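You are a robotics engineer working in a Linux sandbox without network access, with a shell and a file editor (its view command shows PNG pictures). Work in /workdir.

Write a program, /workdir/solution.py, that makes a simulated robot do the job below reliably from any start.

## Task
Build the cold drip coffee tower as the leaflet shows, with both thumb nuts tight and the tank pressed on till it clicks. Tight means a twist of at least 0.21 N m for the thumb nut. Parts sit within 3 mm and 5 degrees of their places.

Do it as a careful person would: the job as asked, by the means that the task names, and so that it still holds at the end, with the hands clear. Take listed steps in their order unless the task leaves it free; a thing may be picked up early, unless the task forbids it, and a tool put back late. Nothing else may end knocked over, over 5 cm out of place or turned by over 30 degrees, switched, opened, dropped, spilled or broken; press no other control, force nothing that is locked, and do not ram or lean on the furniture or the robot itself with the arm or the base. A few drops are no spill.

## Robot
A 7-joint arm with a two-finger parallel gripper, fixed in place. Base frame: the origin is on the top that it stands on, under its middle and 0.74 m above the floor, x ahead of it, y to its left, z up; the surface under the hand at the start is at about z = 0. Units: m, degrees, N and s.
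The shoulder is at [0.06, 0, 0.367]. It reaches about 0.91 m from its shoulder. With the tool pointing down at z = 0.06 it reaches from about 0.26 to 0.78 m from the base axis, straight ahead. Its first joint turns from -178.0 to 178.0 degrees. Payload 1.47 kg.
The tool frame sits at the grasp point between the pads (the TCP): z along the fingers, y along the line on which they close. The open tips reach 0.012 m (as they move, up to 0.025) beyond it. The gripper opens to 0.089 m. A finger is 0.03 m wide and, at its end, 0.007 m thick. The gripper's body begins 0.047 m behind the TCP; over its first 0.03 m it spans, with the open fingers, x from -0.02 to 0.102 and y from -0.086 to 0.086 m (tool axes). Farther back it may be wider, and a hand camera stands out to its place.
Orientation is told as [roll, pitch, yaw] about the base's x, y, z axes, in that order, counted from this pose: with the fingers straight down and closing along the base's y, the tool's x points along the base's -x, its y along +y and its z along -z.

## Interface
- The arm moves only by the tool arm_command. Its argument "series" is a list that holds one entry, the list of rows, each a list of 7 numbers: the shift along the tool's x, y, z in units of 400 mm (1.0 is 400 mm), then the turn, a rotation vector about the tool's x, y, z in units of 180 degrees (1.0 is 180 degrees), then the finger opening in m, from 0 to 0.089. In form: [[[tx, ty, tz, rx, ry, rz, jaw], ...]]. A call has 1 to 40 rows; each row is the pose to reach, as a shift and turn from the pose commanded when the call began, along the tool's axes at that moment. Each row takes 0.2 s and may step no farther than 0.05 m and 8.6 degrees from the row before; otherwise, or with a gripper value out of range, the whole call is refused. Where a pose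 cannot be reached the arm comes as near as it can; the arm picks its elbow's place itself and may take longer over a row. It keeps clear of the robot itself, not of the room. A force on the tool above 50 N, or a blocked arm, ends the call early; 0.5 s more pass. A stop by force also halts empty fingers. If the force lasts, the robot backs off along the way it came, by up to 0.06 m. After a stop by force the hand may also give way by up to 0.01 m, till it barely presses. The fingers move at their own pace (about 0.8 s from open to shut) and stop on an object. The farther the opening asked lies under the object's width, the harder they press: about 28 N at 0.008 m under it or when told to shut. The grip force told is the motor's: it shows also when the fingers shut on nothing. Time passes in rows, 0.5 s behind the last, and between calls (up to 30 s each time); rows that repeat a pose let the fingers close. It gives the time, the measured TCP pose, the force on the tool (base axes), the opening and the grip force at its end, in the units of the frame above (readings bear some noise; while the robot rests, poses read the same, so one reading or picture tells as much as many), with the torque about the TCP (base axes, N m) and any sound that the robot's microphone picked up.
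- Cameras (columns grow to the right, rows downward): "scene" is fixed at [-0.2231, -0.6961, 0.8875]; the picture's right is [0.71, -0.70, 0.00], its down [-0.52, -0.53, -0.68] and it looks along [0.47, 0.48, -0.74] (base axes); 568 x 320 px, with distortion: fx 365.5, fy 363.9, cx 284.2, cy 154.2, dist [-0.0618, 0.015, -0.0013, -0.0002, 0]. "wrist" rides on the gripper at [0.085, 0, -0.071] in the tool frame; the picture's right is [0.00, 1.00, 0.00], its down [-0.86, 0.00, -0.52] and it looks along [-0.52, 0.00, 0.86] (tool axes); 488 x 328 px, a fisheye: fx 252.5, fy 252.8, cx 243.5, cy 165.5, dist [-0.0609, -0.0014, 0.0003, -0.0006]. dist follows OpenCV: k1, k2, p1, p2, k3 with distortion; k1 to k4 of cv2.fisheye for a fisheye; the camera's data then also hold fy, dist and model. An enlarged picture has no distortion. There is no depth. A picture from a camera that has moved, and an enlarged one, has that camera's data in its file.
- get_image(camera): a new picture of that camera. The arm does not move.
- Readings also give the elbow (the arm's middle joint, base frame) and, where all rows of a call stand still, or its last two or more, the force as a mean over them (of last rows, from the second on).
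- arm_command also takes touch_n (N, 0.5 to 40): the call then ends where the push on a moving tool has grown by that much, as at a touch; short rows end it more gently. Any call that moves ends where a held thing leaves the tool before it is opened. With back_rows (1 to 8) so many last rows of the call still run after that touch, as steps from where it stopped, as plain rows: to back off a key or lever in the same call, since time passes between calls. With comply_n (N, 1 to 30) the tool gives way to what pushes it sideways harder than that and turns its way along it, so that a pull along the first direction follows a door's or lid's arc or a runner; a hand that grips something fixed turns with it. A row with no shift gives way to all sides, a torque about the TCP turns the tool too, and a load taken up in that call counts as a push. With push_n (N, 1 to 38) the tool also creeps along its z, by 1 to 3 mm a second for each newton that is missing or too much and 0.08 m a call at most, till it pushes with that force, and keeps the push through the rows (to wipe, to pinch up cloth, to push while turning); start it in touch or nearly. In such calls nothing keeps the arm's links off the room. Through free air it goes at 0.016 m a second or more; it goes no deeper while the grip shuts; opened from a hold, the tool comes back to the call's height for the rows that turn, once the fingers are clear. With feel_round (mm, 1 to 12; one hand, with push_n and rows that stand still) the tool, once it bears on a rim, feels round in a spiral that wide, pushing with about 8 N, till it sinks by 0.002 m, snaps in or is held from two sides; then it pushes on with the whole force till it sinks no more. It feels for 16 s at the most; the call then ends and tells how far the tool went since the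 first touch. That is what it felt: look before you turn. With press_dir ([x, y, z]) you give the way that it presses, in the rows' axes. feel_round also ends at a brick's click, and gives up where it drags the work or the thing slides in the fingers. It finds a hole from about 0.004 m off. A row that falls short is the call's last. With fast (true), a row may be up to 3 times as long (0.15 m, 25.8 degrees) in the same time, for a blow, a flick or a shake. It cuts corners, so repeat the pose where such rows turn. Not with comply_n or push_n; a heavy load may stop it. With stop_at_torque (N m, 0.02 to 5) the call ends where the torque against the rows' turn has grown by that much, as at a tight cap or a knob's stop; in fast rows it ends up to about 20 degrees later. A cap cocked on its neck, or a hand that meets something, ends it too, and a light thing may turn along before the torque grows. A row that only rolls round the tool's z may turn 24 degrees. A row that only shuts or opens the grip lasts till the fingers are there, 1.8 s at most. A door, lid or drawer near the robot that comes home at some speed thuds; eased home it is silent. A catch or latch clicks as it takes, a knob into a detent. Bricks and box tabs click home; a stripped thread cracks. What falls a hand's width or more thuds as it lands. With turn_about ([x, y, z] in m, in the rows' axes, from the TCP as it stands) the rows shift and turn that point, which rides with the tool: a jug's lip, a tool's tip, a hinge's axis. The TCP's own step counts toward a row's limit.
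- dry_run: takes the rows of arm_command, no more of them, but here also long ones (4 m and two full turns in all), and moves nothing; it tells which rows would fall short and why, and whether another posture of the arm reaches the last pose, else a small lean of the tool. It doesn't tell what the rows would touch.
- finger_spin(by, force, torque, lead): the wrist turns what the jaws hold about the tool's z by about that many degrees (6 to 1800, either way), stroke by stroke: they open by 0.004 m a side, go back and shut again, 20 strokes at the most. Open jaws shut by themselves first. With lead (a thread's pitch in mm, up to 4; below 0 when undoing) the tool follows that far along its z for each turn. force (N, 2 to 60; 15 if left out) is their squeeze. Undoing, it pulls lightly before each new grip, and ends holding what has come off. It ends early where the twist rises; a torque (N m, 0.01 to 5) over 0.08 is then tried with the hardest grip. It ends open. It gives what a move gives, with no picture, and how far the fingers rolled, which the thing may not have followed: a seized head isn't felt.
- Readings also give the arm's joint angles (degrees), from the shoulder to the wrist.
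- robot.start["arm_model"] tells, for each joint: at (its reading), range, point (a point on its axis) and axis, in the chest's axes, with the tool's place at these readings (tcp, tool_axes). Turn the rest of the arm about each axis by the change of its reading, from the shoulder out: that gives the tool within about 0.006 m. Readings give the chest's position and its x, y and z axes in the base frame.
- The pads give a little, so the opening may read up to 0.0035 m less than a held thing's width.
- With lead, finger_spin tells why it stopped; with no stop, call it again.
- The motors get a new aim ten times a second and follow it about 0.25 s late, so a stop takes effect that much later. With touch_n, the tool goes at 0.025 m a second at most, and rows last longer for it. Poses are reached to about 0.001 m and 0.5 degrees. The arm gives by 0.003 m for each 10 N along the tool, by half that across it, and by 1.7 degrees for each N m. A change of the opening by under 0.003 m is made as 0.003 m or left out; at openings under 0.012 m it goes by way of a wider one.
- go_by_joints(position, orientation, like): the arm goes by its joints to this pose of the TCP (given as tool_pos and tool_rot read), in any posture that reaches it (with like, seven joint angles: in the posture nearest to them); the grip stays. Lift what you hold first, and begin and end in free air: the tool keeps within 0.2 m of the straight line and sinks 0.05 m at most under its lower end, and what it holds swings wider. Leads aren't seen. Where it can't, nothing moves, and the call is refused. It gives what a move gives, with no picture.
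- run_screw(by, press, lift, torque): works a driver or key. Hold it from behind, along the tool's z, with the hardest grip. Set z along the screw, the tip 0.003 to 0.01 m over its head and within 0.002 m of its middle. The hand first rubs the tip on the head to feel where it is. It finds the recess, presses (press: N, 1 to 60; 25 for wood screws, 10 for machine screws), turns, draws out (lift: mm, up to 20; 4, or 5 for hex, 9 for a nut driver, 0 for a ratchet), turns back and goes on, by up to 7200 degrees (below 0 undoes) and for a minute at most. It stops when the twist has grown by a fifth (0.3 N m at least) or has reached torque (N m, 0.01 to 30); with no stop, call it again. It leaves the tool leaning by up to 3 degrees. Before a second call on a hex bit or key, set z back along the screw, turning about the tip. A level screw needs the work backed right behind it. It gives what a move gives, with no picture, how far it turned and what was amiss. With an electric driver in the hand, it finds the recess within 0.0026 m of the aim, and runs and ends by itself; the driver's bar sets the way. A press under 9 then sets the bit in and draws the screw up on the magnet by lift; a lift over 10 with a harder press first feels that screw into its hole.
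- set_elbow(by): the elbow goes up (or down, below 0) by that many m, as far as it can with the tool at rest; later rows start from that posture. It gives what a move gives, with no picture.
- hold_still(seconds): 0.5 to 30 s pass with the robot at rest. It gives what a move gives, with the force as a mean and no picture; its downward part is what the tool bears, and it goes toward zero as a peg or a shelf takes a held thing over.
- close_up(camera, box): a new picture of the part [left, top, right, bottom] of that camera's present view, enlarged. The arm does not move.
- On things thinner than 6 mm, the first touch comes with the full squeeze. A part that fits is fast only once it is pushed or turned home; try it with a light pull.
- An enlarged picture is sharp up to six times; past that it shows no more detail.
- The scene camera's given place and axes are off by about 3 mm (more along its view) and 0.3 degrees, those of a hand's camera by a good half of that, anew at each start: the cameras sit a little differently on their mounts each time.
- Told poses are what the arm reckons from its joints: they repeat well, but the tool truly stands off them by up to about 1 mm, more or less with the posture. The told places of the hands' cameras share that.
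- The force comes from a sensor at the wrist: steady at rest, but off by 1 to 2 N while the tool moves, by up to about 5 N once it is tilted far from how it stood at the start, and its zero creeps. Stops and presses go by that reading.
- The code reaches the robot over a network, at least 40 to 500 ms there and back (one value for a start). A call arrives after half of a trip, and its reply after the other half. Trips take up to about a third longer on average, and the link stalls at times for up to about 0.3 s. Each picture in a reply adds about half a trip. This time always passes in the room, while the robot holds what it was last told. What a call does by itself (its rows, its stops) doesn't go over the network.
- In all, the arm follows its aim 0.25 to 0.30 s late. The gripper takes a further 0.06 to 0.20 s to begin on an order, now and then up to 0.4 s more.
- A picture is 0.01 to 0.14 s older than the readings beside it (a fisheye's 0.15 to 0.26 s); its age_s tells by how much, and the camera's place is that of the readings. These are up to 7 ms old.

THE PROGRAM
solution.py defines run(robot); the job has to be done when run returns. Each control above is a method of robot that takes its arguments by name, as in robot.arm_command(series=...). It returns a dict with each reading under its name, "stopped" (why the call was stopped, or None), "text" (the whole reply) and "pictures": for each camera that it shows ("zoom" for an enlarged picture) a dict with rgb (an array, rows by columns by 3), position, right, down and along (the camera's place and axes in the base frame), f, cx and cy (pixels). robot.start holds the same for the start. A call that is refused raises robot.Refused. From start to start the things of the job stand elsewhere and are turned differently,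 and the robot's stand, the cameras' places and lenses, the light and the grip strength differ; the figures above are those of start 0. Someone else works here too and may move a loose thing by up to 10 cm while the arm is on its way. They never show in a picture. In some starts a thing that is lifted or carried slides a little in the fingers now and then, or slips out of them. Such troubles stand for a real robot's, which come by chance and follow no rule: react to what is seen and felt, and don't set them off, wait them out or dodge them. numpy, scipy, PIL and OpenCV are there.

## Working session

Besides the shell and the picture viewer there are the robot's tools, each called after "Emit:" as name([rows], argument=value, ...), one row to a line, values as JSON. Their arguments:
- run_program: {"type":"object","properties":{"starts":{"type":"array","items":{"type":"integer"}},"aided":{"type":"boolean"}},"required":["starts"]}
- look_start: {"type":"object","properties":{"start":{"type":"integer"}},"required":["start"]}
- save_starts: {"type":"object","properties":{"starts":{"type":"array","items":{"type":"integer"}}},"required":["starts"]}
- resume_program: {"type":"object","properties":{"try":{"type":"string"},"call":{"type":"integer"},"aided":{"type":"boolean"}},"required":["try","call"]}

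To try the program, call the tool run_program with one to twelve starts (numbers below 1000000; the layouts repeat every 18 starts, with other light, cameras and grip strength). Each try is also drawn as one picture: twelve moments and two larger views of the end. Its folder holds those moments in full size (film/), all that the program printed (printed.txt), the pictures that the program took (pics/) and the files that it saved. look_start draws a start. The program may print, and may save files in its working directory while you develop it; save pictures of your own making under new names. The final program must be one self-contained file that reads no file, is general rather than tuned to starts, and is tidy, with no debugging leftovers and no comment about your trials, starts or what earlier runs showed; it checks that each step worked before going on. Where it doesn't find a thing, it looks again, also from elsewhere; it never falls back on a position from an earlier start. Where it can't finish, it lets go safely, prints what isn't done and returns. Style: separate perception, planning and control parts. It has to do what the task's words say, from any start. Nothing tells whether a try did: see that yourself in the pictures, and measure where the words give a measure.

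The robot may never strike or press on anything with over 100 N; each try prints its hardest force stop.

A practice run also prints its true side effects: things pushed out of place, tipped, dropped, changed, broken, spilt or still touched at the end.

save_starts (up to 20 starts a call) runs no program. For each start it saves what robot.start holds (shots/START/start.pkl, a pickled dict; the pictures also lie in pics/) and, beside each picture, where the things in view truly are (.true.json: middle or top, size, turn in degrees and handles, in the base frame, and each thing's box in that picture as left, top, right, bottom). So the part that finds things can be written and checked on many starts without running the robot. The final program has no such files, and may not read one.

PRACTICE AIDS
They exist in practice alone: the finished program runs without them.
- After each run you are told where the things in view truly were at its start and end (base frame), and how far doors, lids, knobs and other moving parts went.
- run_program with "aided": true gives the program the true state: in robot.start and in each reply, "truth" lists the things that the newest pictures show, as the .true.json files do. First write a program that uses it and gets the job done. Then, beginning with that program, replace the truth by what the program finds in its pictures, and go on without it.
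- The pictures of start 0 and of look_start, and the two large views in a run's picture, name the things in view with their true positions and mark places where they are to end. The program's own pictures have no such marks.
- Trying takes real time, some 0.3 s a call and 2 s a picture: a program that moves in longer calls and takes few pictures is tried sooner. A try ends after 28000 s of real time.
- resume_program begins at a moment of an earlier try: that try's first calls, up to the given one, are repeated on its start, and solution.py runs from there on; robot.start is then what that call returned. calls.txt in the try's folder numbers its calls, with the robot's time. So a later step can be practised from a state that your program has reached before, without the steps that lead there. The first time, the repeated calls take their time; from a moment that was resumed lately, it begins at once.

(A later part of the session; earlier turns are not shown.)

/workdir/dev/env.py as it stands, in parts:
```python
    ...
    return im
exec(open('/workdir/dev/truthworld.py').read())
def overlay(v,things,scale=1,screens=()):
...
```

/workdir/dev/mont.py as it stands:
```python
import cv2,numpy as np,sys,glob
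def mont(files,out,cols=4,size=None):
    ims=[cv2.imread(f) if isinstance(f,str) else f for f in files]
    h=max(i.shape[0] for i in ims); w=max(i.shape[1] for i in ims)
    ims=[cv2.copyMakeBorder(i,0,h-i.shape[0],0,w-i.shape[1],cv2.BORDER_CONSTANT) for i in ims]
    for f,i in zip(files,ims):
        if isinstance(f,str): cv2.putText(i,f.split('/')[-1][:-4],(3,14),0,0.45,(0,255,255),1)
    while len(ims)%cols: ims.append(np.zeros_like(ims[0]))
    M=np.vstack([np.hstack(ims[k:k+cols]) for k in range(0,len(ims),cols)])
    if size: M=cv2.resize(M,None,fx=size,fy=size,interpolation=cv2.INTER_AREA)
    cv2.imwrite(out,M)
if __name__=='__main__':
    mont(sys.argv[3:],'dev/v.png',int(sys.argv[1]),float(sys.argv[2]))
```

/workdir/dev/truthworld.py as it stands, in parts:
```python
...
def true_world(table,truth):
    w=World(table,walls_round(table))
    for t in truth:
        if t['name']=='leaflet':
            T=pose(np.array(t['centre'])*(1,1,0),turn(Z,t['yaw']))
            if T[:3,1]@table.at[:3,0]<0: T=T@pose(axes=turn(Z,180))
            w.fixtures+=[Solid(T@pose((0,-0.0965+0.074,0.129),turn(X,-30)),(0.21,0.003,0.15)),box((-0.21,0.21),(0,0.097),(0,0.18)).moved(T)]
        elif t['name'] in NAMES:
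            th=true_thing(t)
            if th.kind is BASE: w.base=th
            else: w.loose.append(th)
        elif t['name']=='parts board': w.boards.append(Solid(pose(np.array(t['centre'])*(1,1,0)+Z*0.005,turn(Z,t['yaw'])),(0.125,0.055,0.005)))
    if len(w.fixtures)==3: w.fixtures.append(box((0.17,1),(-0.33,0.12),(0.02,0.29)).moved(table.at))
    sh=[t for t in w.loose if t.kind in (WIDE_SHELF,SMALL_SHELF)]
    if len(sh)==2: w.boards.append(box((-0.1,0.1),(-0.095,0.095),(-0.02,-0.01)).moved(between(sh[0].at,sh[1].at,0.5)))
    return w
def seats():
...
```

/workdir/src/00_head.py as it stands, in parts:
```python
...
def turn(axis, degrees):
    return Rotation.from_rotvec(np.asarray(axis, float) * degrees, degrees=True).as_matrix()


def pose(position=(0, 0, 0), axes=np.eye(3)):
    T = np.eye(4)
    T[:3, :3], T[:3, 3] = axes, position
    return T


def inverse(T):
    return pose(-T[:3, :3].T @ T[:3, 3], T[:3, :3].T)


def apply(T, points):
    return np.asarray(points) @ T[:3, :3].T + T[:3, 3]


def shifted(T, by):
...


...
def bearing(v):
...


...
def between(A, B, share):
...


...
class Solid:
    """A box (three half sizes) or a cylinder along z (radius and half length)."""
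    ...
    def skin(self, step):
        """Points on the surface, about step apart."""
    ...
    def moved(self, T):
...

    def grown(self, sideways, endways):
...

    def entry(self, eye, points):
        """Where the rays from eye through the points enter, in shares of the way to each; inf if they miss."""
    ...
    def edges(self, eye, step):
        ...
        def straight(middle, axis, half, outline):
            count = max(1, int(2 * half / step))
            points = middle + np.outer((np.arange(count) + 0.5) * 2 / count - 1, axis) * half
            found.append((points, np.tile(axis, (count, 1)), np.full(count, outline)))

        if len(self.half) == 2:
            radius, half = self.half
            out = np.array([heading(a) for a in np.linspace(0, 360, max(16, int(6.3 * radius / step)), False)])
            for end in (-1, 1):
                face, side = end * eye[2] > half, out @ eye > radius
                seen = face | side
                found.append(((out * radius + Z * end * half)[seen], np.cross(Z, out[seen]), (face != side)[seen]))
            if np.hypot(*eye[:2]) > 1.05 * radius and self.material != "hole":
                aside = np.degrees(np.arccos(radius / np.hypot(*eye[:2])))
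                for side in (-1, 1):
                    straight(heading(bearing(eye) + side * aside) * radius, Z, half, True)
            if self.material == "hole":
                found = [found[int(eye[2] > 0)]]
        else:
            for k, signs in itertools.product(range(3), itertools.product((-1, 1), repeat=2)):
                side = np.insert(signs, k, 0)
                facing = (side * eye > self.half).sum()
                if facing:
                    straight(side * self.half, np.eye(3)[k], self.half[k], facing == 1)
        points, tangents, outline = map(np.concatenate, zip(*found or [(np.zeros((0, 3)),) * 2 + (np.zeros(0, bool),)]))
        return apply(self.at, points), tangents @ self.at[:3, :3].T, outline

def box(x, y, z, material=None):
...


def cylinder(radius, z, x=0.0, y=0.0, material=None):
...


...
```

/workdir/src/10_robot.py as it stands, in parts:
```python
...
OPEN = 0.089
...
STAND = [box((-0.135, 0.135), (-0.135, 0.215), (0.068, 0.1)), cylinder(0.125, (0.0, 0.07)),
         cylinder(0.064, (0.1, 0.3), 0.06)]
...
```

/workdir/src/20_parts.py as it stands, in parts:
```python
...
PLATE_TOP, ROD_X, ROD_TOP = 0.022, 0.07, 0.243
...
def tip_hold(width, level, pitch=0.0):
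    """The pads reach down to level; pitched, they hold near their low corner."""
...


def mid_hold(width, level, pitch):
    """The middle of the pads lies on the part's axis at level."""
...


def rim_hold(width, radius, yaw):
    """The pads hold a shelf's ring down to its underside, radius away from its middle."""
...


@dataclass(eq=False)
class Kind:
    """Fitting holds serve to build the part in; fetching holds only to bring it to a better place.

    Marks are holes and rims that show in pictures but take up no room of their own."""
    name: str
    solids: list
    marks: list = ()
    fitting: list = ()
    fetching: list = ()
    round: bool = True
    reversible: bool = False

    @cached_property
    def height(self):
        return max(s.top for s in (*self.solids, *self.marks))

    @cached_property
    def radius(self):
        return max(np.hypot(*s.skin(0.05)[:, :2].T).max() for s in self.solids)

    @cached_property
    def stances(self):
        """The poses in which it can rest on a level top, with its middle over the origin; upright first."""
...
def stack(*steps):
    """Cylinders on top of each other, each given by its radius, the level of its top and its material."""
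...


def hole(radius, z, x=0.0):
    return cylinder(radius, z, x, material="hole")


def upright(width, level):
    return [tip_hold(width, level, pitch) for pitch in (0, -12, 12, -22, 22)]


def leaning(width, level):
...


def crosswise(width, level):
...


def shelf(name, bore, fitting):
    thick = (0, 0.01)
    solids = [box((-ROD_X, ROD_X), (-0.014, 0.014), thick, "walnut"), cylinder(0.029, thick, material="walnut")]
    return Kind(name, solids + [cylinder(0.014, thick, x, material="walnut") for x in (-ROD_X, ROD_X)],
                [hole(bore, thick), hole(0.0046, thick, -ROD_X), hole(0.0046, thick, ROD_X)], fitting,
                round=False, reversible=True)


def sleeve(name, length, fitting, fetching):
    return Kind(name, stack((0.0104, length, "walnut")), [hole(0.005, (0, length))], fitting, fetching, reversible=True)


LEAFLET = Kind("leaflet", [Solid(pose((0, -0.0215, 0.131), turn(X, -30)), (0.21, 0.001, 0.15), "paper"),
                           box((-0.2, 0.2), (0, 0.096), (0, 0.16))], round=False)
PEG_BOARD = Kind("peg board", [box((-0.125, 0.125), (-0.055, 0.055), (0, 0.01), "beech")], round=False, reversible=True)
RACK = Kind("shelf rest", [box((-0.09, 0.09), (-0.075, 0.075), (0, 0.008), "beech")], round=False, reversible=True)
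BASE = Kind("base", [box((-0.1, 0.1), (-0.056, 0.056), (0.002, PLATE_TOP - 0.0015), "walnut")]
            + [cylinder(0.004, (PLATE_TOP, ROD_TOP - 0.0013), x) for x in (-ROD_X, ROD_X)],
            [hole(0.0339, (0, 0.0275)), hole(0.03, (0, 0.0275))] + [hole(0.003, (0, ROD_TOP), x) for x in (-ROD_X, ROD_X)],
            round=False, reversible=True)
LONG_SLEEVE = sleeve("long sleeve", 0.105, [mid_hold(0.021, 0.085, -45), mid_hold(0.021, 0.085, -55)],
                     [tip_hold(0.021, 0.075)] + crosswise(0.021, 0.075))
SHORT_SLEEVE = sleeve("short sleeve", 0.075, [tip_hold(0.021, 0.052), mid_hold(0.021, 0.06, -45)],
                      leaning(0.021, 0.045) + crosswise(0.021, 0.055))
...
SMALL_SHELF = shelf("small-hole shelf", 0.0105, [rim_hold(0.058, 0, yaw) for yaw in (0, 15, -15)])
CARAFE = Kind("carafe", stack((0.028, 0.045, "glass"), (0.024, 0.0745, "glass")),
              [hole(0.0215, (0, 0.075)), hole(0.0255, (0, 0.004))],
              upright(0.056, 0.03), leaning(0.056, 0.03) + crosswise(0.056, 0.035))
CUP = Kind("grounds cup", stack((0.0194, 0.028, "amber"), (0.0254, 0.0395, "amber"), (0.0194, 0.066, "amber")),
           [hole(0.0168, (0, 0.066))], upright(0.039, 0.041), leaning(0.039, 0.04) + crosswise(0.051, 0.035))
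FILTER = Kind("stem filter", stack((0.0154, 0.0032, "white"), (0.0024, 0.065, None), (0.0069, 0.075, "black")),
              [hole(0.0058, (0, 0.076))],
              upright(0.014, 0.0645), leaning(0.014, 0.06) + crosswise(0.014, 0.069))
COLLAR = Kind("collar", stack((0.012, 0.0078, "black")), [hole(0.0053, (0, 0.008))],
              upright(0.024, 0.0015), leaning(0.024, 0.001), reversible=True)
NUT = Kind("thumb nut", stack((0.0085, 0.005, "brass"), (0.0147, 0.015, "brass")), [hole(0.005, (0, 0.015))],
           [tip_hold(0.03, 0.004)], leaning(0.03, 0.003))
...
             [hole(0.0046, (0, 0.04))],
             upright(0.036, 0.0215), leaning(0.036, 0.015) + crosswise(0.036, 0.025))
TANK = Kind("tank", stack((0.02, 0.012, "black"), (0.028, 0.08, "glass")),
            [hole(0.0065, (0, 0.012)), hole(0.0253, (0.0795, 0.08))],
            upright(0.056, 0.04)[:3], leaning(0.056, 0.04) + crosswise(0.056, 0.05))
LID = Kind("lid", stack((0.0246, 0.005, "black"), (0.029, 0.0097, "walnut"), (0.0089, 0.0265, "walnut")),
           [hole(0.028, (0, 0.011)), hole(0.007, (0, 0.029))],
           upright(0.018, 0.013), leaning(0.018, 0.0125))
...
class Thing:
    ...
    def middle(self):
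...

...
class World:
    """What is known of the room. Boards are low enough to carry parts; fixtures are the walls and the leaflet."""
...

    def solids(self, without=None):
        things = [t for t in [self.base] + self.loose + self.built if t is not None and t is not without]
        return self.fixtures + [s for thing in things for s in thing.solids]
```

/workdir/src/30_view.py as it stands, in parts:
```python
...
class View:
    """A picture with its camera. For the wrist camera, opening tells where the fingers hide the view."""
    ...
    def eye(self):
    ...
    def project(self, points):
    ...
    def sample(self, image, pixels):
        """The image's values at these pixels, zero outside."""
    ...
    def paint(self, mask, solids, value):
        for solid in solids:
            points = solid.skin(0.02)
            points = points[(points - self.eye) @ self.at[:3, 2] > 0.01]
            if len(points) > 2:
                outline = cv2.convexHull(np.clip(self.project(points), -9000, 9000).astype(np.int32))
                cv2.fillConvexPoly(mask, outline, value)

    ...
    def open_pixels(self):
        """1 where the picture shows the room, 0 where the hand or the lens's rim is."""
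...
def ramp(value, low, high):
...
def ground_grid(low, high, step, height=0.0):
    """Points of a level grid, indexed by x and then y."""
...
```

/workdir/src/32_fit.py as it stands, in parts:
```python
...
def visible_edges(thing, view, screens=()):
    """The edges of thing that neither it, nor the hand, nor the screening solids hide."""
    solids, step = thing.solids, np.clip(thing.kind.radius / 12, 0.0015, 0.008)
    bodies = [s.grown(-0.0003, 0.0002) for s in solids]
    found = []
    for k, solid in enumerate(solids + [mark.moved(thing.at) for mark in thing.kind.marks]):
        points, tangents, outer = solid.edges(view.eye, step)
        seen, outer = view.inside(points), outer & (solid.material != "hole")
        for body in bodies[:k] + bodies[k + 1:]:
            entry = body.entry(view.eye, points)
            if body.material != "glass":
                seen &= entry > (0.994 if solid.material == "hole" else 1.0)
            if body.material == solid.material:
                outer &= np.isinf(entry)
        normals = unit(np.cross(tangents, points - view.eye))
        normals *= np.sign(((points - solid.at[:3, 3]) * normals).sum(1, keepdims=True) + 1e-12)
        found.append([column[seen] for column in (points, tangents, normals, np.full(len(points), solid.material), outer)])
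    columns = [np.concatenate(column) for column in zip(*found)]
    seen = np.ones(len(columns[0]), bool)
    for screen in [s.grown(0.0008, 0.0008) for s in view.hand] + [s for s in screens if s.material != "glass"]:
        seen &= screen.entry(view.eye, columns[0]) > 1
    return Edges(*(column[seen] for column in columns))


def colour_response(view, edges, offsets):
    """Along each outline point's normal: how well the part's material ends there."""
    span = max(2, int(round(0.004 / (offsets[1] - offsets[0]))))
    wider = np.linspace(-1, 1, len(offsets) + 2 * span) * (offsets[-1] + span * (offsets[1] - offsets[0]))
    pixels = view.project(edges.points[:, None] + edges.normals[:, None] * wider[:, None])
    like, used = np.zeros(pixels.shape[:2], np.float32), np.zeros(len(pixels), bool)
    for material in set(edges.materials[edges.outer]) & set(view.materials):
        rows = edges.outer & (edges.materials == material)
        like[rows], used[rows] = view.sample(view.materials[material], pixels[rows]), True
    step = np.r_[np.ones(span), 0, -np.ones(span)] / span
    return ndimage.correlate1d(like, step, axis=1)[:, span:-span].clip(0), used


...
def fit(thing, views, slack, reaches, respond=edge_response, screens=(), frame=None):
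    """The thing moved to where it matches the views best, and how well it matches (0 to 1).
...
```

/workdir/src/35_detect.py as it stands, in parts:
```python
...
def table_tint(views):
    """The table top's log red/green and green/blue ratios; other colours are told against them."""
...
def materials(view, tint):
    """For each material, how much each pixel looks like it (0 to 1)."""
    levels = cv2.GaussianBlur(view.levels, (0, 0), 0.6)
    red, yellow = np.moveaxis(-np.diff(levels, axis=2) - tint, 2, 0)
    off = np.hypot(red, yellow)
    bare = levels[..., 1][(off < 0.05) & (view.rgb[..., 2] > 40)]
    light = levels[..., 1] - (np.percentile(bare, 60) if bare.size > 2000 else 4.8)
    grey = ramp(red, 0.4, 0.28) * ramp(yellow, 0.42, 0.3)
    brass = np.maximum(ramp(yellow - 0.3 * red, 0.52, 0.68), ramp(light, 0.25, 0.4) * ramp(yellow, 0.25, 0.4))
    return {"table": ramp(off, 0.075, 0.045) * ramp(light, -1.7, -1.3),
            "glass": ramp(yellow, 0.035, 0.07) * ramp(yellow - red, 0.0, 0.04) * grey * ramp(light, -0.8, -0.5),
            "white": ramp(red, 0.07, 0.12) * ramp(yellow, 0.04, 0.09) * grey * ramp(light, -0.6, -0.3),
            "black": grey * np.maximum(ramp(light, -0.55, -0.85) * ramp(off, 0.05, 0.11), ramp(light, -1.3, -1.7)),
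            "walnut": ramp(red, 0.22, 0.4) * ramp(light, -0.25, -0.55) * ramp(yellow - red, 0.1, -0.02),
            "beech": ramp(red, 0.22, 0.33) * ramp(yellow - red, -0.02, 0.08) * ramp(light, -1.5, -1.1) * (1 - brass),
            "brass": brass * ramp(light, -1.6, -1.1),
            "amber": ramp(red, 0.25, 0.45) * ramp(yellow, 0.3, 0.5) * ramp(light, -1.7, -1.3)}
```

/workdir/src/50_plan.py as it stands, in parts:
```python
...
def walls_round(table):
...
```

View /workdir/dev/v.png

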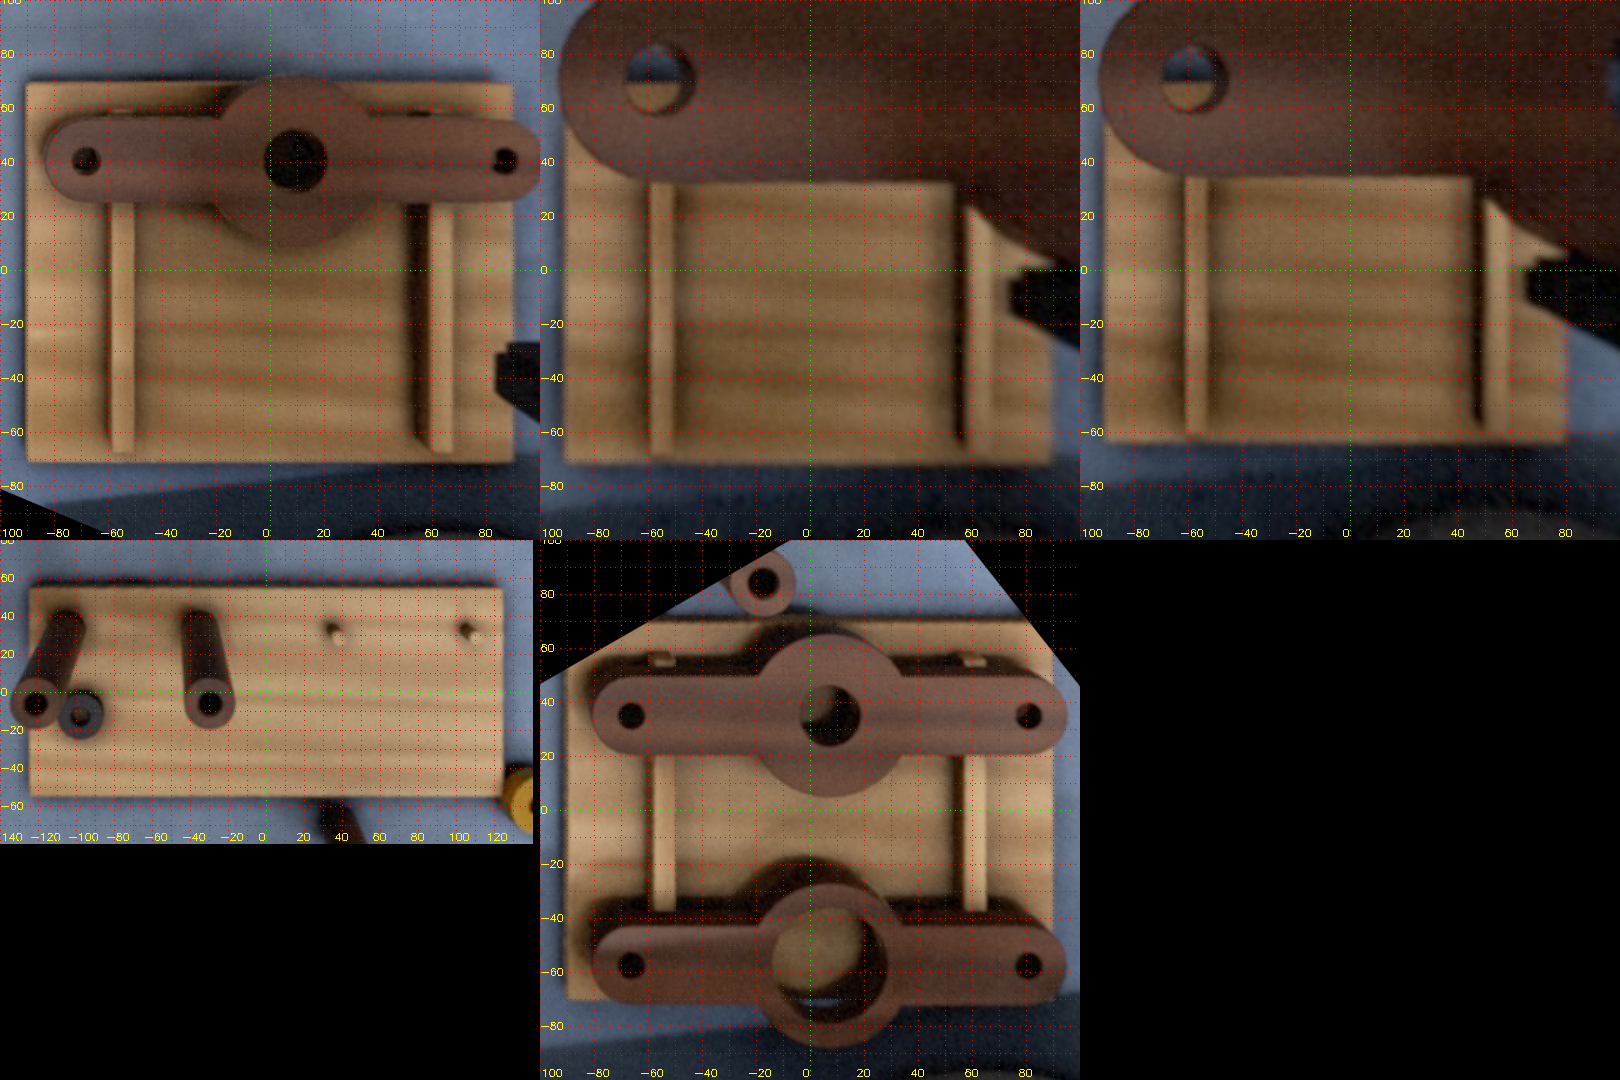

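```bash
cd /workdir; python3 - <<'E'
s=open('src/20_parts.py').read()
old=s[s.index('LEAFLET = Kind'):s.index('BASE = Kind("base"')]
new='''LEAFLET = Kind("leaflet", [Solid(pose((0, -0.0215, 0.131), turn(X, -30)), (0.21, 0.001, 0.15), "white")],
               round=False, period=360)
LEAFLET_PROP = box((-0.21, 0.21), (0, 0.097), (0, 0.17))
PEG_BOARD = Kind("peg board", [box((-0.125, 0.125), (-0.055, 0.055), (0, 0.01), "beech")], round=False)
PEGS = [cylinder(0.004, (0.01, 0.026), x, 0.032) for x in (-0.105, -0.035, 0.035, 0.105)]
RACK = Kind("shelf rest", [box((-0.09, 0.09), (-0.07, 0.07), (0, 0.008), "beech")]
            + [box((x - 0.004, x + 0.004), (-0.06, 0.06), (0.008, 0.02)) for x in (-0.056, 0.056)], round=False)
'''
s=s.replace(old,new).replace("    reversible: bool = False\n","    reversible: bool = False\n    period: float = 180\n")
s=s.replace("""for x in (-ROD_X, ROD_X)],
            round=False, reversible=True)
LONG""","""for x in (-ROD_X, ROD_X)],
            round=False)
LONG""")
s=s.replace('''    def solids(self, without=None):
        things = [t for t in [self.base] + self.loose + self.built if t is not None and t is not without]
        return self.fixtures + [s for thing in things for s in thing.solids]''','''    def solids(self, without=None):
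        things = [t for t in [self.base] + self.loose + self.built if t is not None and t is not without]
        return self.fixtures + [s for thing in things for s in thing.solids]

    def ground(self, points):
        """The level at which a part rests over each point."""
        level = np.zeros(points.shape[:-1])
        for board in self.boards:
            over = (np.abs(apply(inverse(board.at), points)[..., :2]) < board.kind.solids[0].half[:2]).all(-1)
            level = np.where(over, board.kind.height, level)
        return level''')
open('src/20_parts.py','w').write(s)
E
cat >> src/35_detect.py <<'E'


LAYERS, CELL = (0.002, 0.013, 0.025, 0.04, 0.055, 0.07, 0.1), 0.003


@lru_cache(maxsize=None)
def templates(kind, every_stance):
    """For each way to rest: the pose, and kernels that weigh a material inside the part against it outside."""
    found = []
    for stance in kind.stances if every_stance else kind.stances[:1]:
        plumb = kind.round and abs(stance[2, 2]) > 0.99
        period = kind.period if not kind.round else 180 if kind.reversible else 360
        for yaw in [0] if plumb else np.arange(0, period, 20 if kind.round else 10):
            at = pose(axes=turn(Z, yaw)) @ stance
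            solids = [s for s in Thing(kind, at).solids if s.material]
            half = CELL * (4.5 + np.abs(np.vstack([s.skin(0.05) for s in solids])[:, :2]).max() // CELL)
            grid = ground_grid((-half, -half), (half, half), CELL) + (CELL / 2, CELL / 2, 0)
            kernels = {}
            for level, material in itertools.product(LAYERS, {s.material for s in solids}):
                distance = np.min([s.distance(grid + Z * level) for s in solids if s.material == material], axis=0)
                inside = distance < (0.0 if kind.round or kind is not LEAFLET else 0.003)
                outside = (ndimage.distance_transform_edt(~inside) <= 3.2) & (distance > 0.002)
                if inside.sum() > 4:
                    kernels[material, level] = (inside / inside.sum() - 0.7 * outside / outside.sum()).astype(np.float32)
            found.append((at, kernels))
    return found


class Finder:
    """Finds things on the table between the corners low and high, from wrist pictures."""

    def __init__(self, world, views, low, high):
        self.world, self.views, self.layers = world, views, {}
        self.grid = ground_grid(low, high, CELL).astype(float)

    @property
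    def screens(self):
        return STAND + self.world.solids()[3:]

    def refresh(self):
        """Takes account of what has been found so far: it hides the view, and boards raise the ground."""
        self.layers = {}
        self.grid[..., 2] = self.world.ground(self.grid)
        self.free = self.world.table.grown(-0.01, 1).distance(self.grid) < 0
        for solid in self.screens:
            self.free &= solid.distance(self.grid + Z * 0.004) > 0.004
        self.masks = [view.open_pixels() for view in self.views]
        for view, mask in zip(self.views, self.masks):
            view.paint(mask, [s for s in self.screens if s.material != "glass"], 0)

    def layer(self, material, level):
        """How much the views, taken together, show that material at that level over the ground."""
        if level not in self.layers:
            points, total = self.grid + Z * level, 0
            for view, mask in zip(self.views, self.masks):
                weights = 1 / ((points - view.eye) ** 2).sum(-1, keepdims=True).astype(np.float32) ** 2
                pixels = view.project(points)
                images = [image * mask for image in view.materials.values()] + [mask]
                total = total + np.dstack([view.sample(image, pixels) for image in images]) * weights
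            self.layers[level] = dict(zip(self.views[0].materials, np.moveaxis(total[..., :-1] / (total[..., -1:] + 0.5), 2, 0)))
        return self.layers[level][material]

    def seeds(self, kind, count, every_stance):
        """The most likely poses of a part of that kind, roughly."""
        seeds = []
        for _, group in itertools.groupby(templates(kind, every_stance), key=lambda entry: round(entry[0][2, 2], 2)):
            group = list(group)
            scores = np.array([np.mean([cv2.filter2D(self.layer(*key), -1, kernel, borderType=cv2.BORDER_CONSTANT)
                                        for key, kernel in kernels.items()], axis=0) for _, kernels in group])
            best = scores.max(0) * self.free
            cells = np.argwhere((best == ndimage.maximum_filter(best, 7)) & (best > 0.12))
            for i, j in sorted(cells, key=lambda cell: -best[tuple(cell)])[:count]:
                seeds.append((best[i, j], Thing(kind, shifted(group[scores[:, i, j].argmax()][0], self.grid[i, j]))))
        return [thing for _, thing in sorted(seeds, key=lambda seed: -seed[0])]

    def nearest_views(self, thing, count=4):
        def shows(view, mask):
            return view.inside(thing.middle) and view.sample(mask, view.project(thing.middle[None]))[0] > 0.5
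        views = [view for view, mask in zip(self.views, self.masks) if shows(view, mask)]
        return sorted(views, key=lambda view: np.linalg.norm(view.eye - thing.middle))[:count]

    def candidates(self, kind, count, every_stance=True):
        """Things of that kind with their scores, the best first."""
        found = []
        for seed in self.seeds(kind, count, every_stance):
            slack = (0.005, 0.005, 0.0003, 0.1, 0.1, 8)
            found.append(fit(seed, self.nearest_views(seed), slack, (0.012, 0.005), colour_response, self.screens))
        return sorted(found, key=lambda pair: -pair[1])
E
python3 - <<'E'
s=open('/workdir/dev/truthworld.py').read()
a=s.index("        elif t['name']=='parts board'"); b=s.index("    return w")
s=s[:a]+'''        elif t['name']=='parts board': w.boards.append(Thing(PEG_BOARD,pose(np.array(t['centre'])*(1,1,0),turn(Z,t['yaw']))))
    if len(w.fixtures)==3: w.fixtures.append(box((0.17,1),(-0.33,0.12),(0.02,0.29)).moved(table.at))
    sh=[t for t in w.loose if t.kind in (WIDE_SHELF,SMALL_SHELF)]
    if len(sh)==2: w.boards.append(Thing(RACK,shifted(between(sh[0].at,sh[1].at,0.5),-Z*0.02)))
'''+s[b:]
open('/workdir/dev/truthworld.py','w').write(s)
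E
cat > dev/det_test.py <<'E'
exec(open('/workdir/dev/env.py').read())
import time
def load(run):
    d=pickle.load(open(f'/workdir/runs/{run}/survey.pkl','rb')); table=Solid(*d['table']); views=[View(p,OPEN) for p in d['survey']]; tint=table_tint(views)
    for v in views: v.materials=materials(v,tint)
    return d,table,views,true_world(table,d['truth'])
def near(th,tw):
    c=[t for t in tw.loose+tw.boards+[tw.base] if t is not None]; t=min(c,key=lambda t:np.linalg.norm(t.middle-th.middle)+0.004*(t.kind is not th.kind)); e=np.linalg.norm(t.middle-th.middle)*1000
    return ('OK' if t.kind is th.kind and abs(t.at[2,2]-th.at[2,2])<0.3 else t.kind.name[:6])+'%.0f'%e if e<40 else '-'
RUNS=[f.split('/')[-2] for f in sorted(glob.glob('/workdir/runs/*/survey.pkl')) if not '007_' in f and not '009_' in f]
E
cat > /tmp/a.py <<'E'
exec(open('/workdir/dev/det_test.py').read())
d,table,views,tw=load(sys.argv[1]); w=World(table,walls_round(table)); c=table.skin(1.0)
F=Finder(w,views,c.min(0),c.max(0)); F.refresh()
def show(kind,n,ev=True):
    t=time.time(); c=F.candidates(kind,n,ev); print(kind.name,'%.1fs'%(time.time()-t),' '.join('%.2f:%s(%d)'%(s,near(th,tw),np.degrees(np.arccos(np.clip(th.at[2,2],-1,1)))) for th,s in c[:6])); return c
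L=show(LEAFLET,4)[0][0]; print(L.at[:3,3],bearing(L.at[:3,0]),[t for t in d['truth'] if t['name']=='leaflet']); w.fixtures+=L.solids+[LEAFLET_PROP.moved(L.at)]; F.refresh()
w.base=show(BASE,3)[0][0]; w.boards=[show(PEG_BOARD,3)[0][0],show(RACK,3)[0][0]]; F.refresh()
for k in (WIDE_SHELF,SMALL_SHELF,LID,CUP,TANK,CARAFE,LONG_SLEEVE,SHORT_SLEEVE,VALVE,NUT,FILTER,COLLAR): show(k,5)
E
python3 /tmp/a.py 013_start61
```

```text
leaflet 5.5s 0.12:-(0) 0.09:-(0) 0.01:-(0) 0.01:-(0)
[ 0.8302 -0.108  -0.    ] 60.90746018281459 []
base 1.2s 0.53:OK2(0) 0.26:-(0) 0.22:-(0)
peg board 0.4s 0.48:-(0) 0.12:-(0) 0.05:wide-h24(0)
shelf rest 0.5s 0.32:-(0) 0.23:thumb 28(0) 0.15:-(0)
wide-hole shelf 1.0s 0.40:OK23(0) 0.35:small-22(0) 0.15:-(0) 0.13:lid11(0) 0.10:-(0)
small-hole shelf 0.6s 0.40:wide-h23(0) 0.35:OK22(0) 0.15:-(0) 0.13:lid11(0) 0.10:-(0)
lid 2.6s 0.20:-(140) 0.20:lid16(140) 0.14:lid5(140) 0.12:-(0) 0.11:short 21(0) 0.08:-(179)
grounds cup 1.9s 0.31:ground8(179) 0.30:OK8(0) 0.19:ground8(77) 0.15:-(77) 0.13:-(77) 0.10:-(77)
tank 2.8s 0.25:OK6(90) 0.23:carafe5(179) 0.17:carafe4(0) 0.16:carafe10(90) 0.16:tank15(179) 0.16:tank16(0)
carafe 2.2s 0.36:OK4(0) 0.30:tank9(90) 0.29:carafe3(179) 0.24:carafe20(90) 0.21:tank14(0) 0.18:tank14(179)
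long sleeve 1.2s 0.55:OK2(0) 0.42:OK10(0) 0.40:-(90) 0.36:short 25(0) 0.28:short 16(0) 0.27:-(89)
short sleeve 0.9s 0.52:long s15(0) 0.45:long s6(0) 0.45:OK10(0) 0.41:-(90) 0.38:OK2(0) 0.27:-(89)
drip valve 1.5s 0.47:thumb 12(146) 0.33:thumb 9(67) 0.32:thumb 13(0) 0.32:drip v6(67) 0.28:ground14(146) 0.26:ground15(0)
thumb nut 1.0s 0.60:thumb 2(179) 0.59:OK2(0) 0.54:OK3(0) 0.51:thumb 2(179) 0.44:drip v23(179) 0.41:drip v9(90)
stem filter 1.4s 0.38:OK2(0) 0.27:-(96) 0.22:-(0) 0.21:-(96) 0.20:-(96) 0.16:-(0)
collar 0.5s 0.39:-(89) 0.38:OK3(0) 0.37:-(0) 0.30:collar12(89) 0.25:-(89) 0.16:-(0)
```

```bash
cd /workdir; cat > /tmp/a.py <<'E'
exec(open('/workdir/dev/det_test.py').read())
d,table,views,tw=load(sys.argv[1]); w=World(table,walls_round(table)); c=table.skin(1.0)
F=Finder(w,views,c.min(0),c.max(0)); F.refresh()
ims=[]
for l in (0.002,0.025,0.07):
    ims.append((np.dstack([F.layer('white',l),F.layer('beech',l)+F.layer('brass',l),F.layer('walnut',l)+F.layer('brass',l)]).clip(0,1)*255).astype('u1')[::-1,::-1].copy())
for l in (0.002,0.025,0.07):
    ims.append((np.dstack([F.layer('glass',l),F.layer('amber',l),F.layer('black',l)]).clip(0,1)*255).astype('u1')[::-1,::-1].copy())
mont(ims,'dev/v.png',3,1.3)
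print([(t.at[:3,3],bearing(t.at[:3,0])) for t in F.seeds(LEAFLET,4,False)])
print([(t.at[:3,3],bearing(t.at[:3,0])) for t in F.seeds(RACK,4,False)],tw.boards[-1].at[:3,3],bearing(tw.boards[-1].at[:3,0]))
E
python3 /tmp/a.py 013_start61
```

```text
[(array([0.597, 0.558, 0.   ]), np.float64(180.0)), (array([0.978, 0.177, 0.   ]), np.float64(89.99999999999999)), (array([ 0.837, -0.048,  0.   ]), np.float64(50.00000000000001)), (array([ 0.828, -0.108,  0.   ]), np.float64(59.99999999999999))]
[(array([0.615, 0.057, 0.   ]), np.float64(40.0)), (array([0.669, 0.105, 0.   ]), np.float64(40.0)), (array([0.648, 0.081, 0.   ]), np.float64(50.00000000000001)), (array([0.36 , 0.165, 0.   ]), np.float64(59.99999999999999))] [0.3635 0.163  0.    ] -119.0
```

View /workdir/dev/v.png

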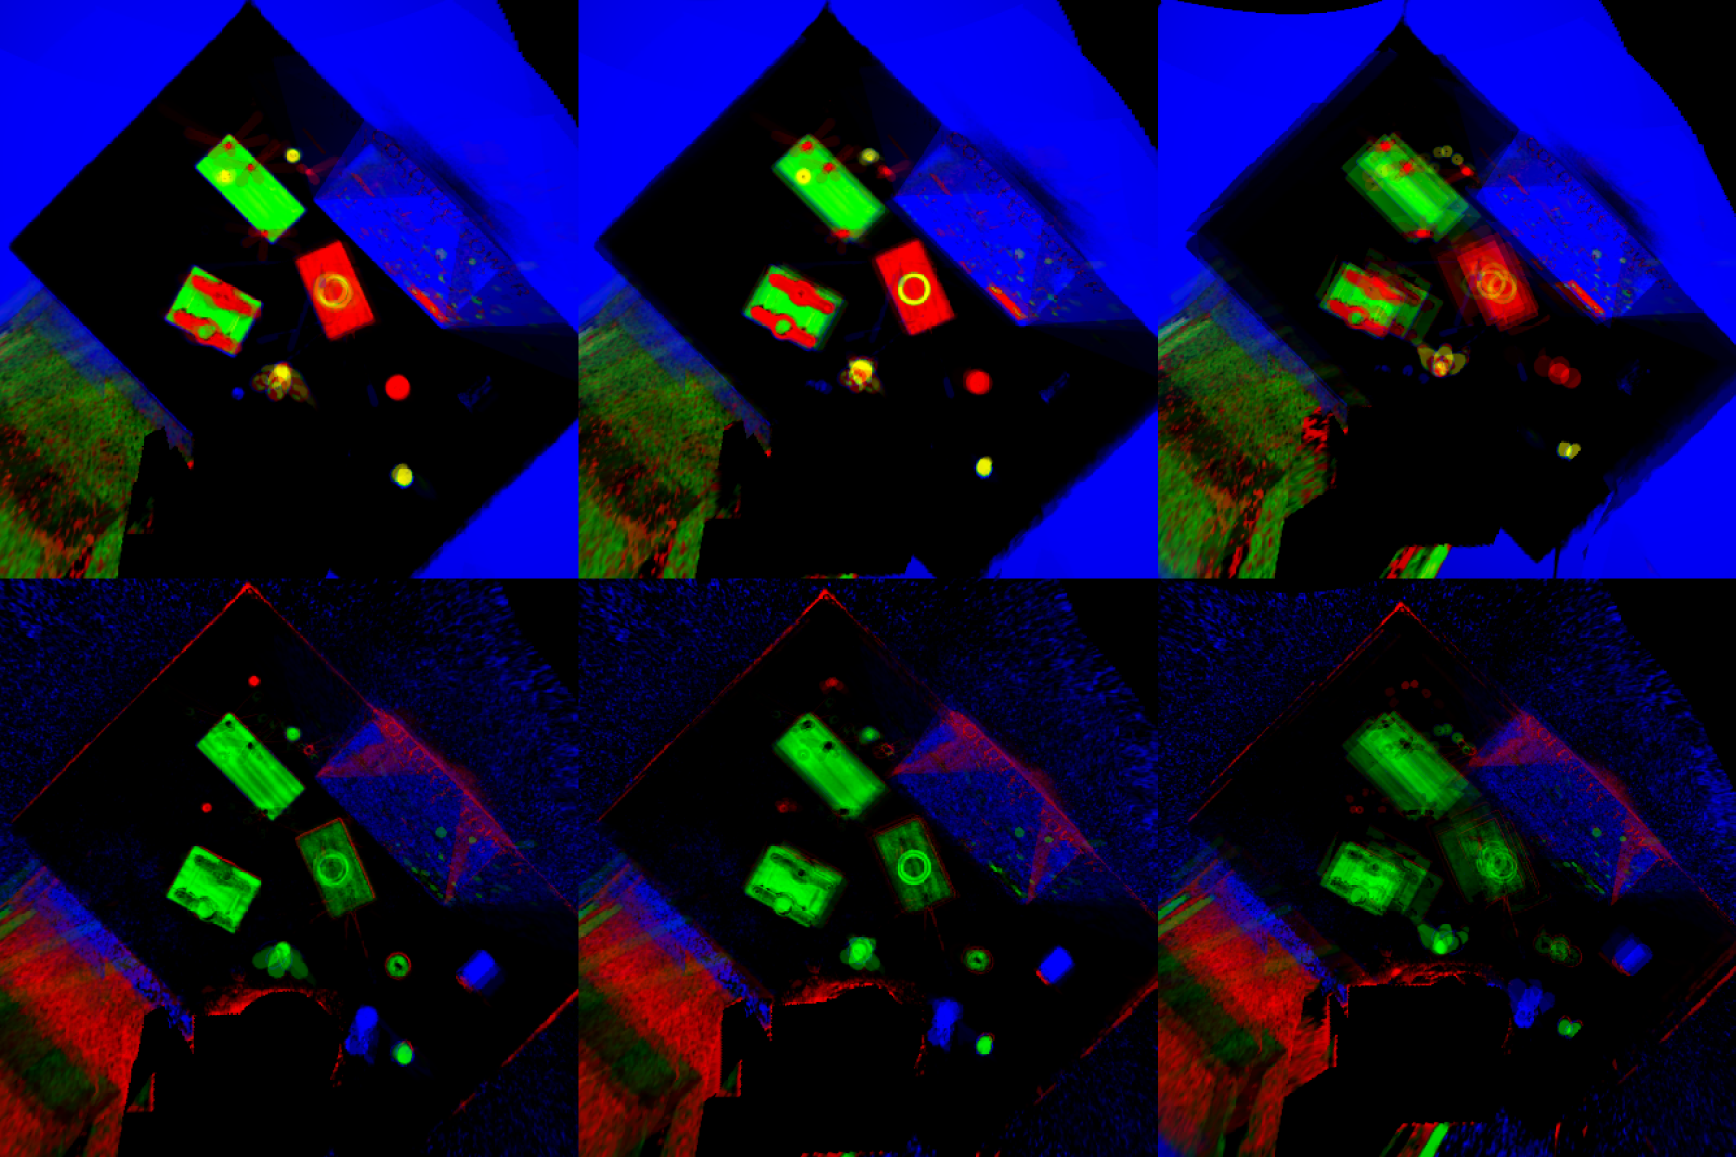

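```bash
cd /workdir; python3 - <<'E'
import re
def edit(path,*pairs):
    s=open(path).read()
    for a,b in pairs:
        assert s.count(a)==1,(path,a,s.count(a))
        s=s.replace(a,b)
    open(path,'w').write(s)
open('dev/ed.py','w').write('''def edit(path,*pairs):
    s=open(path).read()
    for a,b in pairs:
        assert s.count(a)==1,(path,a,s.count(a))
        s=s.replace(a,b)
    open(path,'w').write(s)
def cut(path,a,b,new):
    s=open(path).read(); i=s.index(a); j=len(s) if b is None else s.index(b,i)
    open(path,'w').write(s[:i]+new+s[j:])
''')
exec(open('dev/ed.py').read())
edit('src/00_head.py',('''            for end in (-1, 1):
                face, side = end * eye[2] > half, out @ eye > radius''','''            for end in (-1, 1) if half else (np.sign(eye[2]),):
                face, side = end * eye[2] > half, out @ eye > radius'''),
('''> 1.05 * radius and self.material != "hole":''','''> 1.05 * radius and half:'''),
('''            if self.material == "hole":
                found = [found[int(eye[2] > 0)]]
''',''))
cut('src/20_parts.py','def hole(','def upright','''def rims(radius, *levels, x=0.0):
    return [cylinder(radius, (level, level), x, material="rim") for level in levels]


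''')
cut('src/20_parts.py','def shelf(','@dataclass(eq=False)\nclass Thing','''def shelf(name, bore, fitting):
    thick = (0, 0.01)
    solids = [box((-ROD_X, ROD_X), (-0.014, 0.014), thick, "walnut"), cylinder(0.029, thick, material="walnut")]
    return Kind(name, solids + [cylinder(0.014, thick, x, material="walnut") for x in (-ROD_X, ROD_X)],
                rims(bore, *thick) + rims(0.0046, *thick, x=-ROD_X) + rims(0.0046, *thick, x=ROD_X), fitting,
                round=False, reversible=True, bore=bore)


def sleeve(name, length, fitting, fetching):
    return Kind(name, stack((0.0104, length, "walnut")), rims(0.005, 0, length), fitting, fetching, reversible=True)


LEAFLET = Kind("leaflet", [box((-0.21, 0.21), (-0.0965, 0.0965), (0, 0.004), "anything"),
                           Solid(pose((0, -0.0215, 0.133), turn(X, -30)), (0.21, 0.001, 0.15))], round=False)
LEAFLET_PROP = box((-0.21, 0.21), (0, 0.097), (0, 0.17))
PEG_BOARD = Kind("peg board", [box((-0.125, 0.125), (-0.055, 0.055), (0, 0.01), "beech")], round=False)
PEGS = [cylinder(0.004, (0.01, 0.026), x, 0.032) for x in (-0.105, -0.035, 0.035, 0.105)]
RACK = Kind("shelf rest", [box((-0.09, 0.09), (-0.07, 0.07), (0, 0.008), "wood")]
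            + [box((x - 0.004, x + 0.004), (-0.06, 0.06), (0.008, 0.02)) for x in (-0.056, 0.056)], round=False)
BASE = Kind("base", [box((-0.1, 0.1), (-0.056, 0.056), (0.002, PLATE_TOP - 0.0015), "walnut")]
            + [cylinder(0.004, (PLATE_TOP, ROD_TOP - 0.0013), x) for x in (-ROD_X, ROD_X)],
            rims(0.0339, 0.0275) + rims(0.03, 0.0275) + rims(0.003, ROD_TOP, x=-ROD_X) + rims(0.003, ROD_TOP, x=ROD_X),
            round=False)
LONG_SLEEVE = sleeve("long sleeve", 0.105, [mid_hold(0.021, 0.085, -45), mid_hold(0.021, 0.085, -55)],
                     [tip_hold(0.021, 0.075)] + crosswise(0.021, 0.075))
SHORT_SLEEVE = sleeve("short sleeve", 0.075, [tip_hold(0.021, 0.052), mid_hold(0.021, 0.06, -45)],
                      leaning(0.021, 0.045) + crosswise(0.021, 0.055))
WIDE_SHELF = shelf("wide-hole shelf", 0.0205, [rim_hold(0.015, 0.0215, 0), rim_hold(0.015, -0.0215, 0)])
SMALL_SHELF = shelf("small-hole shelf", 0.0105, [rim_hold(0.058, 0, yaw) for yaw in (0, 15, -15)])
CARAFE = Kind("carafe", stack((0.028, 0.045, "glass"), (0.0238, 0.0745, "glass")),
              rims(0.0215, 0.075) + rims(0.0254, 0.004),
              upright(0.056, 0.03), leaning(0.056, 0.03) + crosswise(0.056, 0.035))
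CUP = Kind("grounds cup", stack((0.0193, 0.028, "amber"), (0.0254, 0.0395, "amber"), (0.0194, 0.066, "amber")),
           rims(0.0166, 0.066), upright(0.039, 0.041), leaning(0.039, 0.04) + crosswise(0.051, 0.035))
FILTER = Kind("stem filter", stack((0.0154, 0.003, "white"), (0.0024, 0.065, None), (0.0069, 0.075, "black")),
              rims(0.0057, 0.076), upright(0.014, 0.0645), leaning(0.014, 0.06) + crosswise(0.014, 0.069))
COLLAR = Kind("collar", stack((0.012, 0.008, "black")), rims(0.0053, 0, 0.008),
              upright(0.024, 0.0015), leaning(0.024, 0.001), reversible=True)
NUT = Kind("thumb nut", stack((0.0088, 0.005, "brass"), (0.0147, 0.015, "brass")), rims(0.005, 0, 0.015),
           [tip_hold(0.03, 0.004)], leaning(0.03, 0.003))
VALVE = Kind("drip valve", stack((0.0096, 0.02, "brass"), (0.0177, 0.031, "brass"), (0.0057, 0.039, "brass")),
             rims(0.0046, 0.04), upright(0.036, 0.0215), leaning(0.036, 0.015) + crosswise(0.036, 0.025))
TANK = Kind("tank", stack((0.02, 0.012, "black"), (0.028, 0.08, "glass")), rims(0.0065, 0, 0.012) + rims(0.0252, 0.08),
            upright(0.056, 0.04)[:3], leaning(0.056, 0.04) + crosswise(0.056, 0.05))
LID = Kind("lid", stack((0.0247, 0.005, "black"), (0.029, 0.0097, "walnut"), (0.0089, 0.0265, "walnut")),
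           rims(0.028, 0.011) + rims(0.007, 0.029), upright(0.018, 0.013), leaning(0.018, 0.0125))


''')
edit('src/20_parts.py',("    period: float = 180\n","    bore: float = 0.0\n"),("Marks are holes and rims that show in pictures but take up no room of their own.","Marks are rims that show in pictures but take up no room of their own. The bore is the radius of a hole\n    in the middle that one can see through."))
edit('src/32_fit.py',('(solid.material != "hole")','(solid.material != "rim")'),('solid.material == "hole"','solid.material == "rim"'),
('''        normals *= np.sign(((points - solid.at[:3, 3]) * normals)''','''        normals *= np.sign(((points - solid.at[:3, 3]) * normals)'''),
('round(0.004 / (offsets[1]','round(0.006 / (offsets[1]'))
edit('src/35_detect.py',('''return {"table": ramp(off, 0.075, 0.045) * ramp(light, -1.7, -1.3),''','''return {"anything": np.maximum(ramp(off, 0.07, 0.13), ramp(light, -1.3, -1.7)),
            "wood": ramp(red, 0.22, 0.35),'''),
('period = kind.period if not kind.round else 180 if kind.reversible else 360','period = 360 if kind.round and not kind.reversible else 180'),
('inside = distance < (0.0 if kind.round or kind is not LEAFLET else 0.003)','inside = distance < 0'))
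cut('src/35_detect.py','    def nearest_views',None,'''    def nearest_views(self, thing, count=4):
        def shows(view, mask):
            points = np.vstack([s.skin(0.03) for s in thing.solids])
            return (view.inside(points) * view.sample(mask, view.project(points))).mean() > 0.3
        shown = [pair for pair in zip(self.views, self.masks) if shows(*pair)]
        return sorted(shown, key=lambda pair: np.linalg.norm(pair[0].eye - thing.middle))[:count]

    def candidates(self, kind, count, every_stance=True):
        """Things of that kind with the scores of their outlines, the best first."""
        found = []
        for seed in self.seeds(kind, count, every_stance):
            views, slack = [view for view, _ in self.nearest_views(seed)], (0.005, 0.005, 0.0003, 0.1, 0.1, 8)
            found.append(fit(seed, views, slack, (0.012, 0.005), colour_response, self.screens))
        return sorted(found, key=lambda pair: -pair[1])

    def gain(self, thing):
        """The area in square cm that the thing would explain, less the area that speaks against it."""
        solids, gains = [s for s in thing.solids if s.material], []
        for view, mask in self.nearest_views(thing):
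            cover = np.zeros_like(mask)
            view.paint(cover, solids, 1)
            if thing.kind.bore:
                view.paint(cover, [cylinder(thing.kind.bore, (0.005, 0.005)).moved(thing.at)], 0)
            like = np.max([view.materials[material] for material in {s.material for s in solids}], axis=0)
            gains.append(((like - 0.4) * cover * mask).sum() * (100 * np.linalg.norm(view.eye - thing.middle) / view.focal[0]) ** 2)
        return np.mean(gains) if gains else 0.0
''')
edit('src/30_view.py',('''                outline = cv2.convexHull(np.clip(self.project(points), -9000, 9000).astype(np.int32))
                cv2.fillConvexPoly(mask, outline, value)''','''                outline = cv2.convexHull(np.rint(8 * np.clip(self.project(points), -3000, 3000)).astype(np.int32))
                cv2.fillConvexPoly(mask, outline, value, shift=3)'''),('points = solid.skin(0.02)','points = solid.skin(np.clip(max(solid.half[:2]) / 3, 0.004, 0.02))'))
E
cat > /tmp/a.py <<'E'
exec(open('/workdir/dev/det_test.py').read())
d,table,views,tw=load(sys.argv[1]); w=World(table,walls_round(table)); c=table.skin(1.0)
F=Finder(w,views,c.min(0),c.max(0)); F.refresh()
def show(kind,n,ev=True):
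    t=time.time(); c=F.candidates(kind,n,ev); print(kind.name,'%.1fs'%(time.time()-t),' '.join('%.2f/%.1f:%s(%d)'%(s,F.gain(th),near(th,tw),np.degrees(np.arccos(np.clip(th.at[2,2],-1,1)))) for th,s in c[:6])); return c
L=show(LEAFLET,4)[0][0]; print(L.at[:3,3],bearing(L.at[:3,0]),[t for t in d['truth'] if t['name']=='leaflet']); w.fixtures+=L.solids+[LEAFLET_PROP.moved(L.at)]; F.refresh()
w.base=show(BASE,3)[0][0]; F.refresh(); w.boards=[show(PEG_BOARD,3)[0][0],show(RACK,3)[0][0]]; F.refresh()
for k in (WIDE_SHELF,SMALL_SHELF,LID,CUP,TANK,CARAFE,LONG_SLEEVE,SHORT_SLEEVE,VALVE,NUT,FILTER,COLLAR): show(k,5)
E
python3 /tmp/a.py 013_start61
```

```text
leaflet 1.2s 0.47/162.4:-(0) 0.40/207.6:-(0) 0.35/197.9:-(0) 0.04/182.8:-(0)
[ 0.5721 -0.2425  0.    ] 44.94015462240499 []
base 1.2s 0.64/44.1:OK1(0) 0.32/13.7:-(0) 0.23/4.6:-(0)
peg board 0.7s 0.62/82.3:-(0) 0.17/-10.9:-(0) 0.07/-12.3:wide-h24(0)
shelf rest 0.4s 0.70/101.0:OK3(0) 0.37/76.5:-(0) 0.30/76.1:-(0)
wide-hole shelf 1.1s 0.65/16.2:small-3(0) 0.58/16.2:OK3(0) 0.17/-8.3:lid11(0) 0.13/-4.9:-(0) 0.12/-5.3:-(0)
small-hole shelf 0.6s 0.65/20.3:OK3(0) 0.58/17.7:wide-h3(0) 0.17/-3.2:lid11(0) 0.13/-4.1:-(0) 0.12/-4.2:-(0)
lid 2.4s 0.26/8.2:lid15(140) 0.25/8.9:lid9(140) 0.18/7.9:lid7(140) 0.18/4.1:-(140) 0.13/2.9:wide-h18(0) 0.09/-0.6:-(179)
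grounds cup 1.7s 0.43/7.9:ground7(179) 0.42/7.8:OK7(0) 0.25/4.9:ground8(77) 0.15/-3.3:drip v24(77) 0.13/9.7:-(77) 0.12/10.6:-(0)
tank 2.7s 0.33/15.9:OK6(90) 0.29/9.3:carafe9(179) 0.20/9.8:tank15(179) 0.20/8.1:carafe8(0) 0.20/8.7:tank16(0) 0.20/7.3:carafe10(90)
carafe 1.8s 0.38/14.8:tank7(89) 0.37/9.4:OK5(0) 0.34/9.4:carafe4(179) 0.27/10.0:tank13(0) 0.27/10.4:carafe20(89) 0.24/8.8:tank14(179)
long sleeve 1.1s 0.68/4.0:OK2(0) 0.59/3.4:OK2(0) 0.51/2.0:short 15(0) 0.36/7.5:wide-h35(90) 0.34/7.1:wide-h32(89) 0.31/8.4:small-34(89)
short sleeve 0.7s 0.66/3.4:OK3(0) 0.64/3.5:long s15(0) 0.53/3.1:long s15(0) 0.40/5.8:-(90) 0.36/6.0:-(90) 0.36/6.3:wide-h32(90)
drip valve 1.6s 0.58/3.7:thumb 12(146) 0.44/3.6:thumb 9(67) 0.41/3.0:thumb 13(0) 0.39/0.5:drip v7(67) 0.36/3.1:ground15(146) 0.34/2.8:ground15(0)
thumb nut 1.1s 0.69/4.6:OK3(0) 0.68/2.1:thumb 2(179) 0.66/4.5:thumb 2(179) 0.66/2.0:OK2(0) 0.63/4.4:thumb 2(179) 0.51/1.7:thumb 10(90)
stem filter 1.3s 0.51/1.9:-(96) 0.49/1.7:OK2(0) 0.27/3.1:-(96) 0.25/1.6:-(96) 0.24/3.0:-(0) 0.20/1.3:-(96)
collar 0.4s 0.68/1.5:OK2(0) 0.54/0.7:OK2(0) 0.49/0.9:-(89) 0.47/1.4:-(89) 0.40/2.3:-(0) 0.37/0.5:collar10(89)
```

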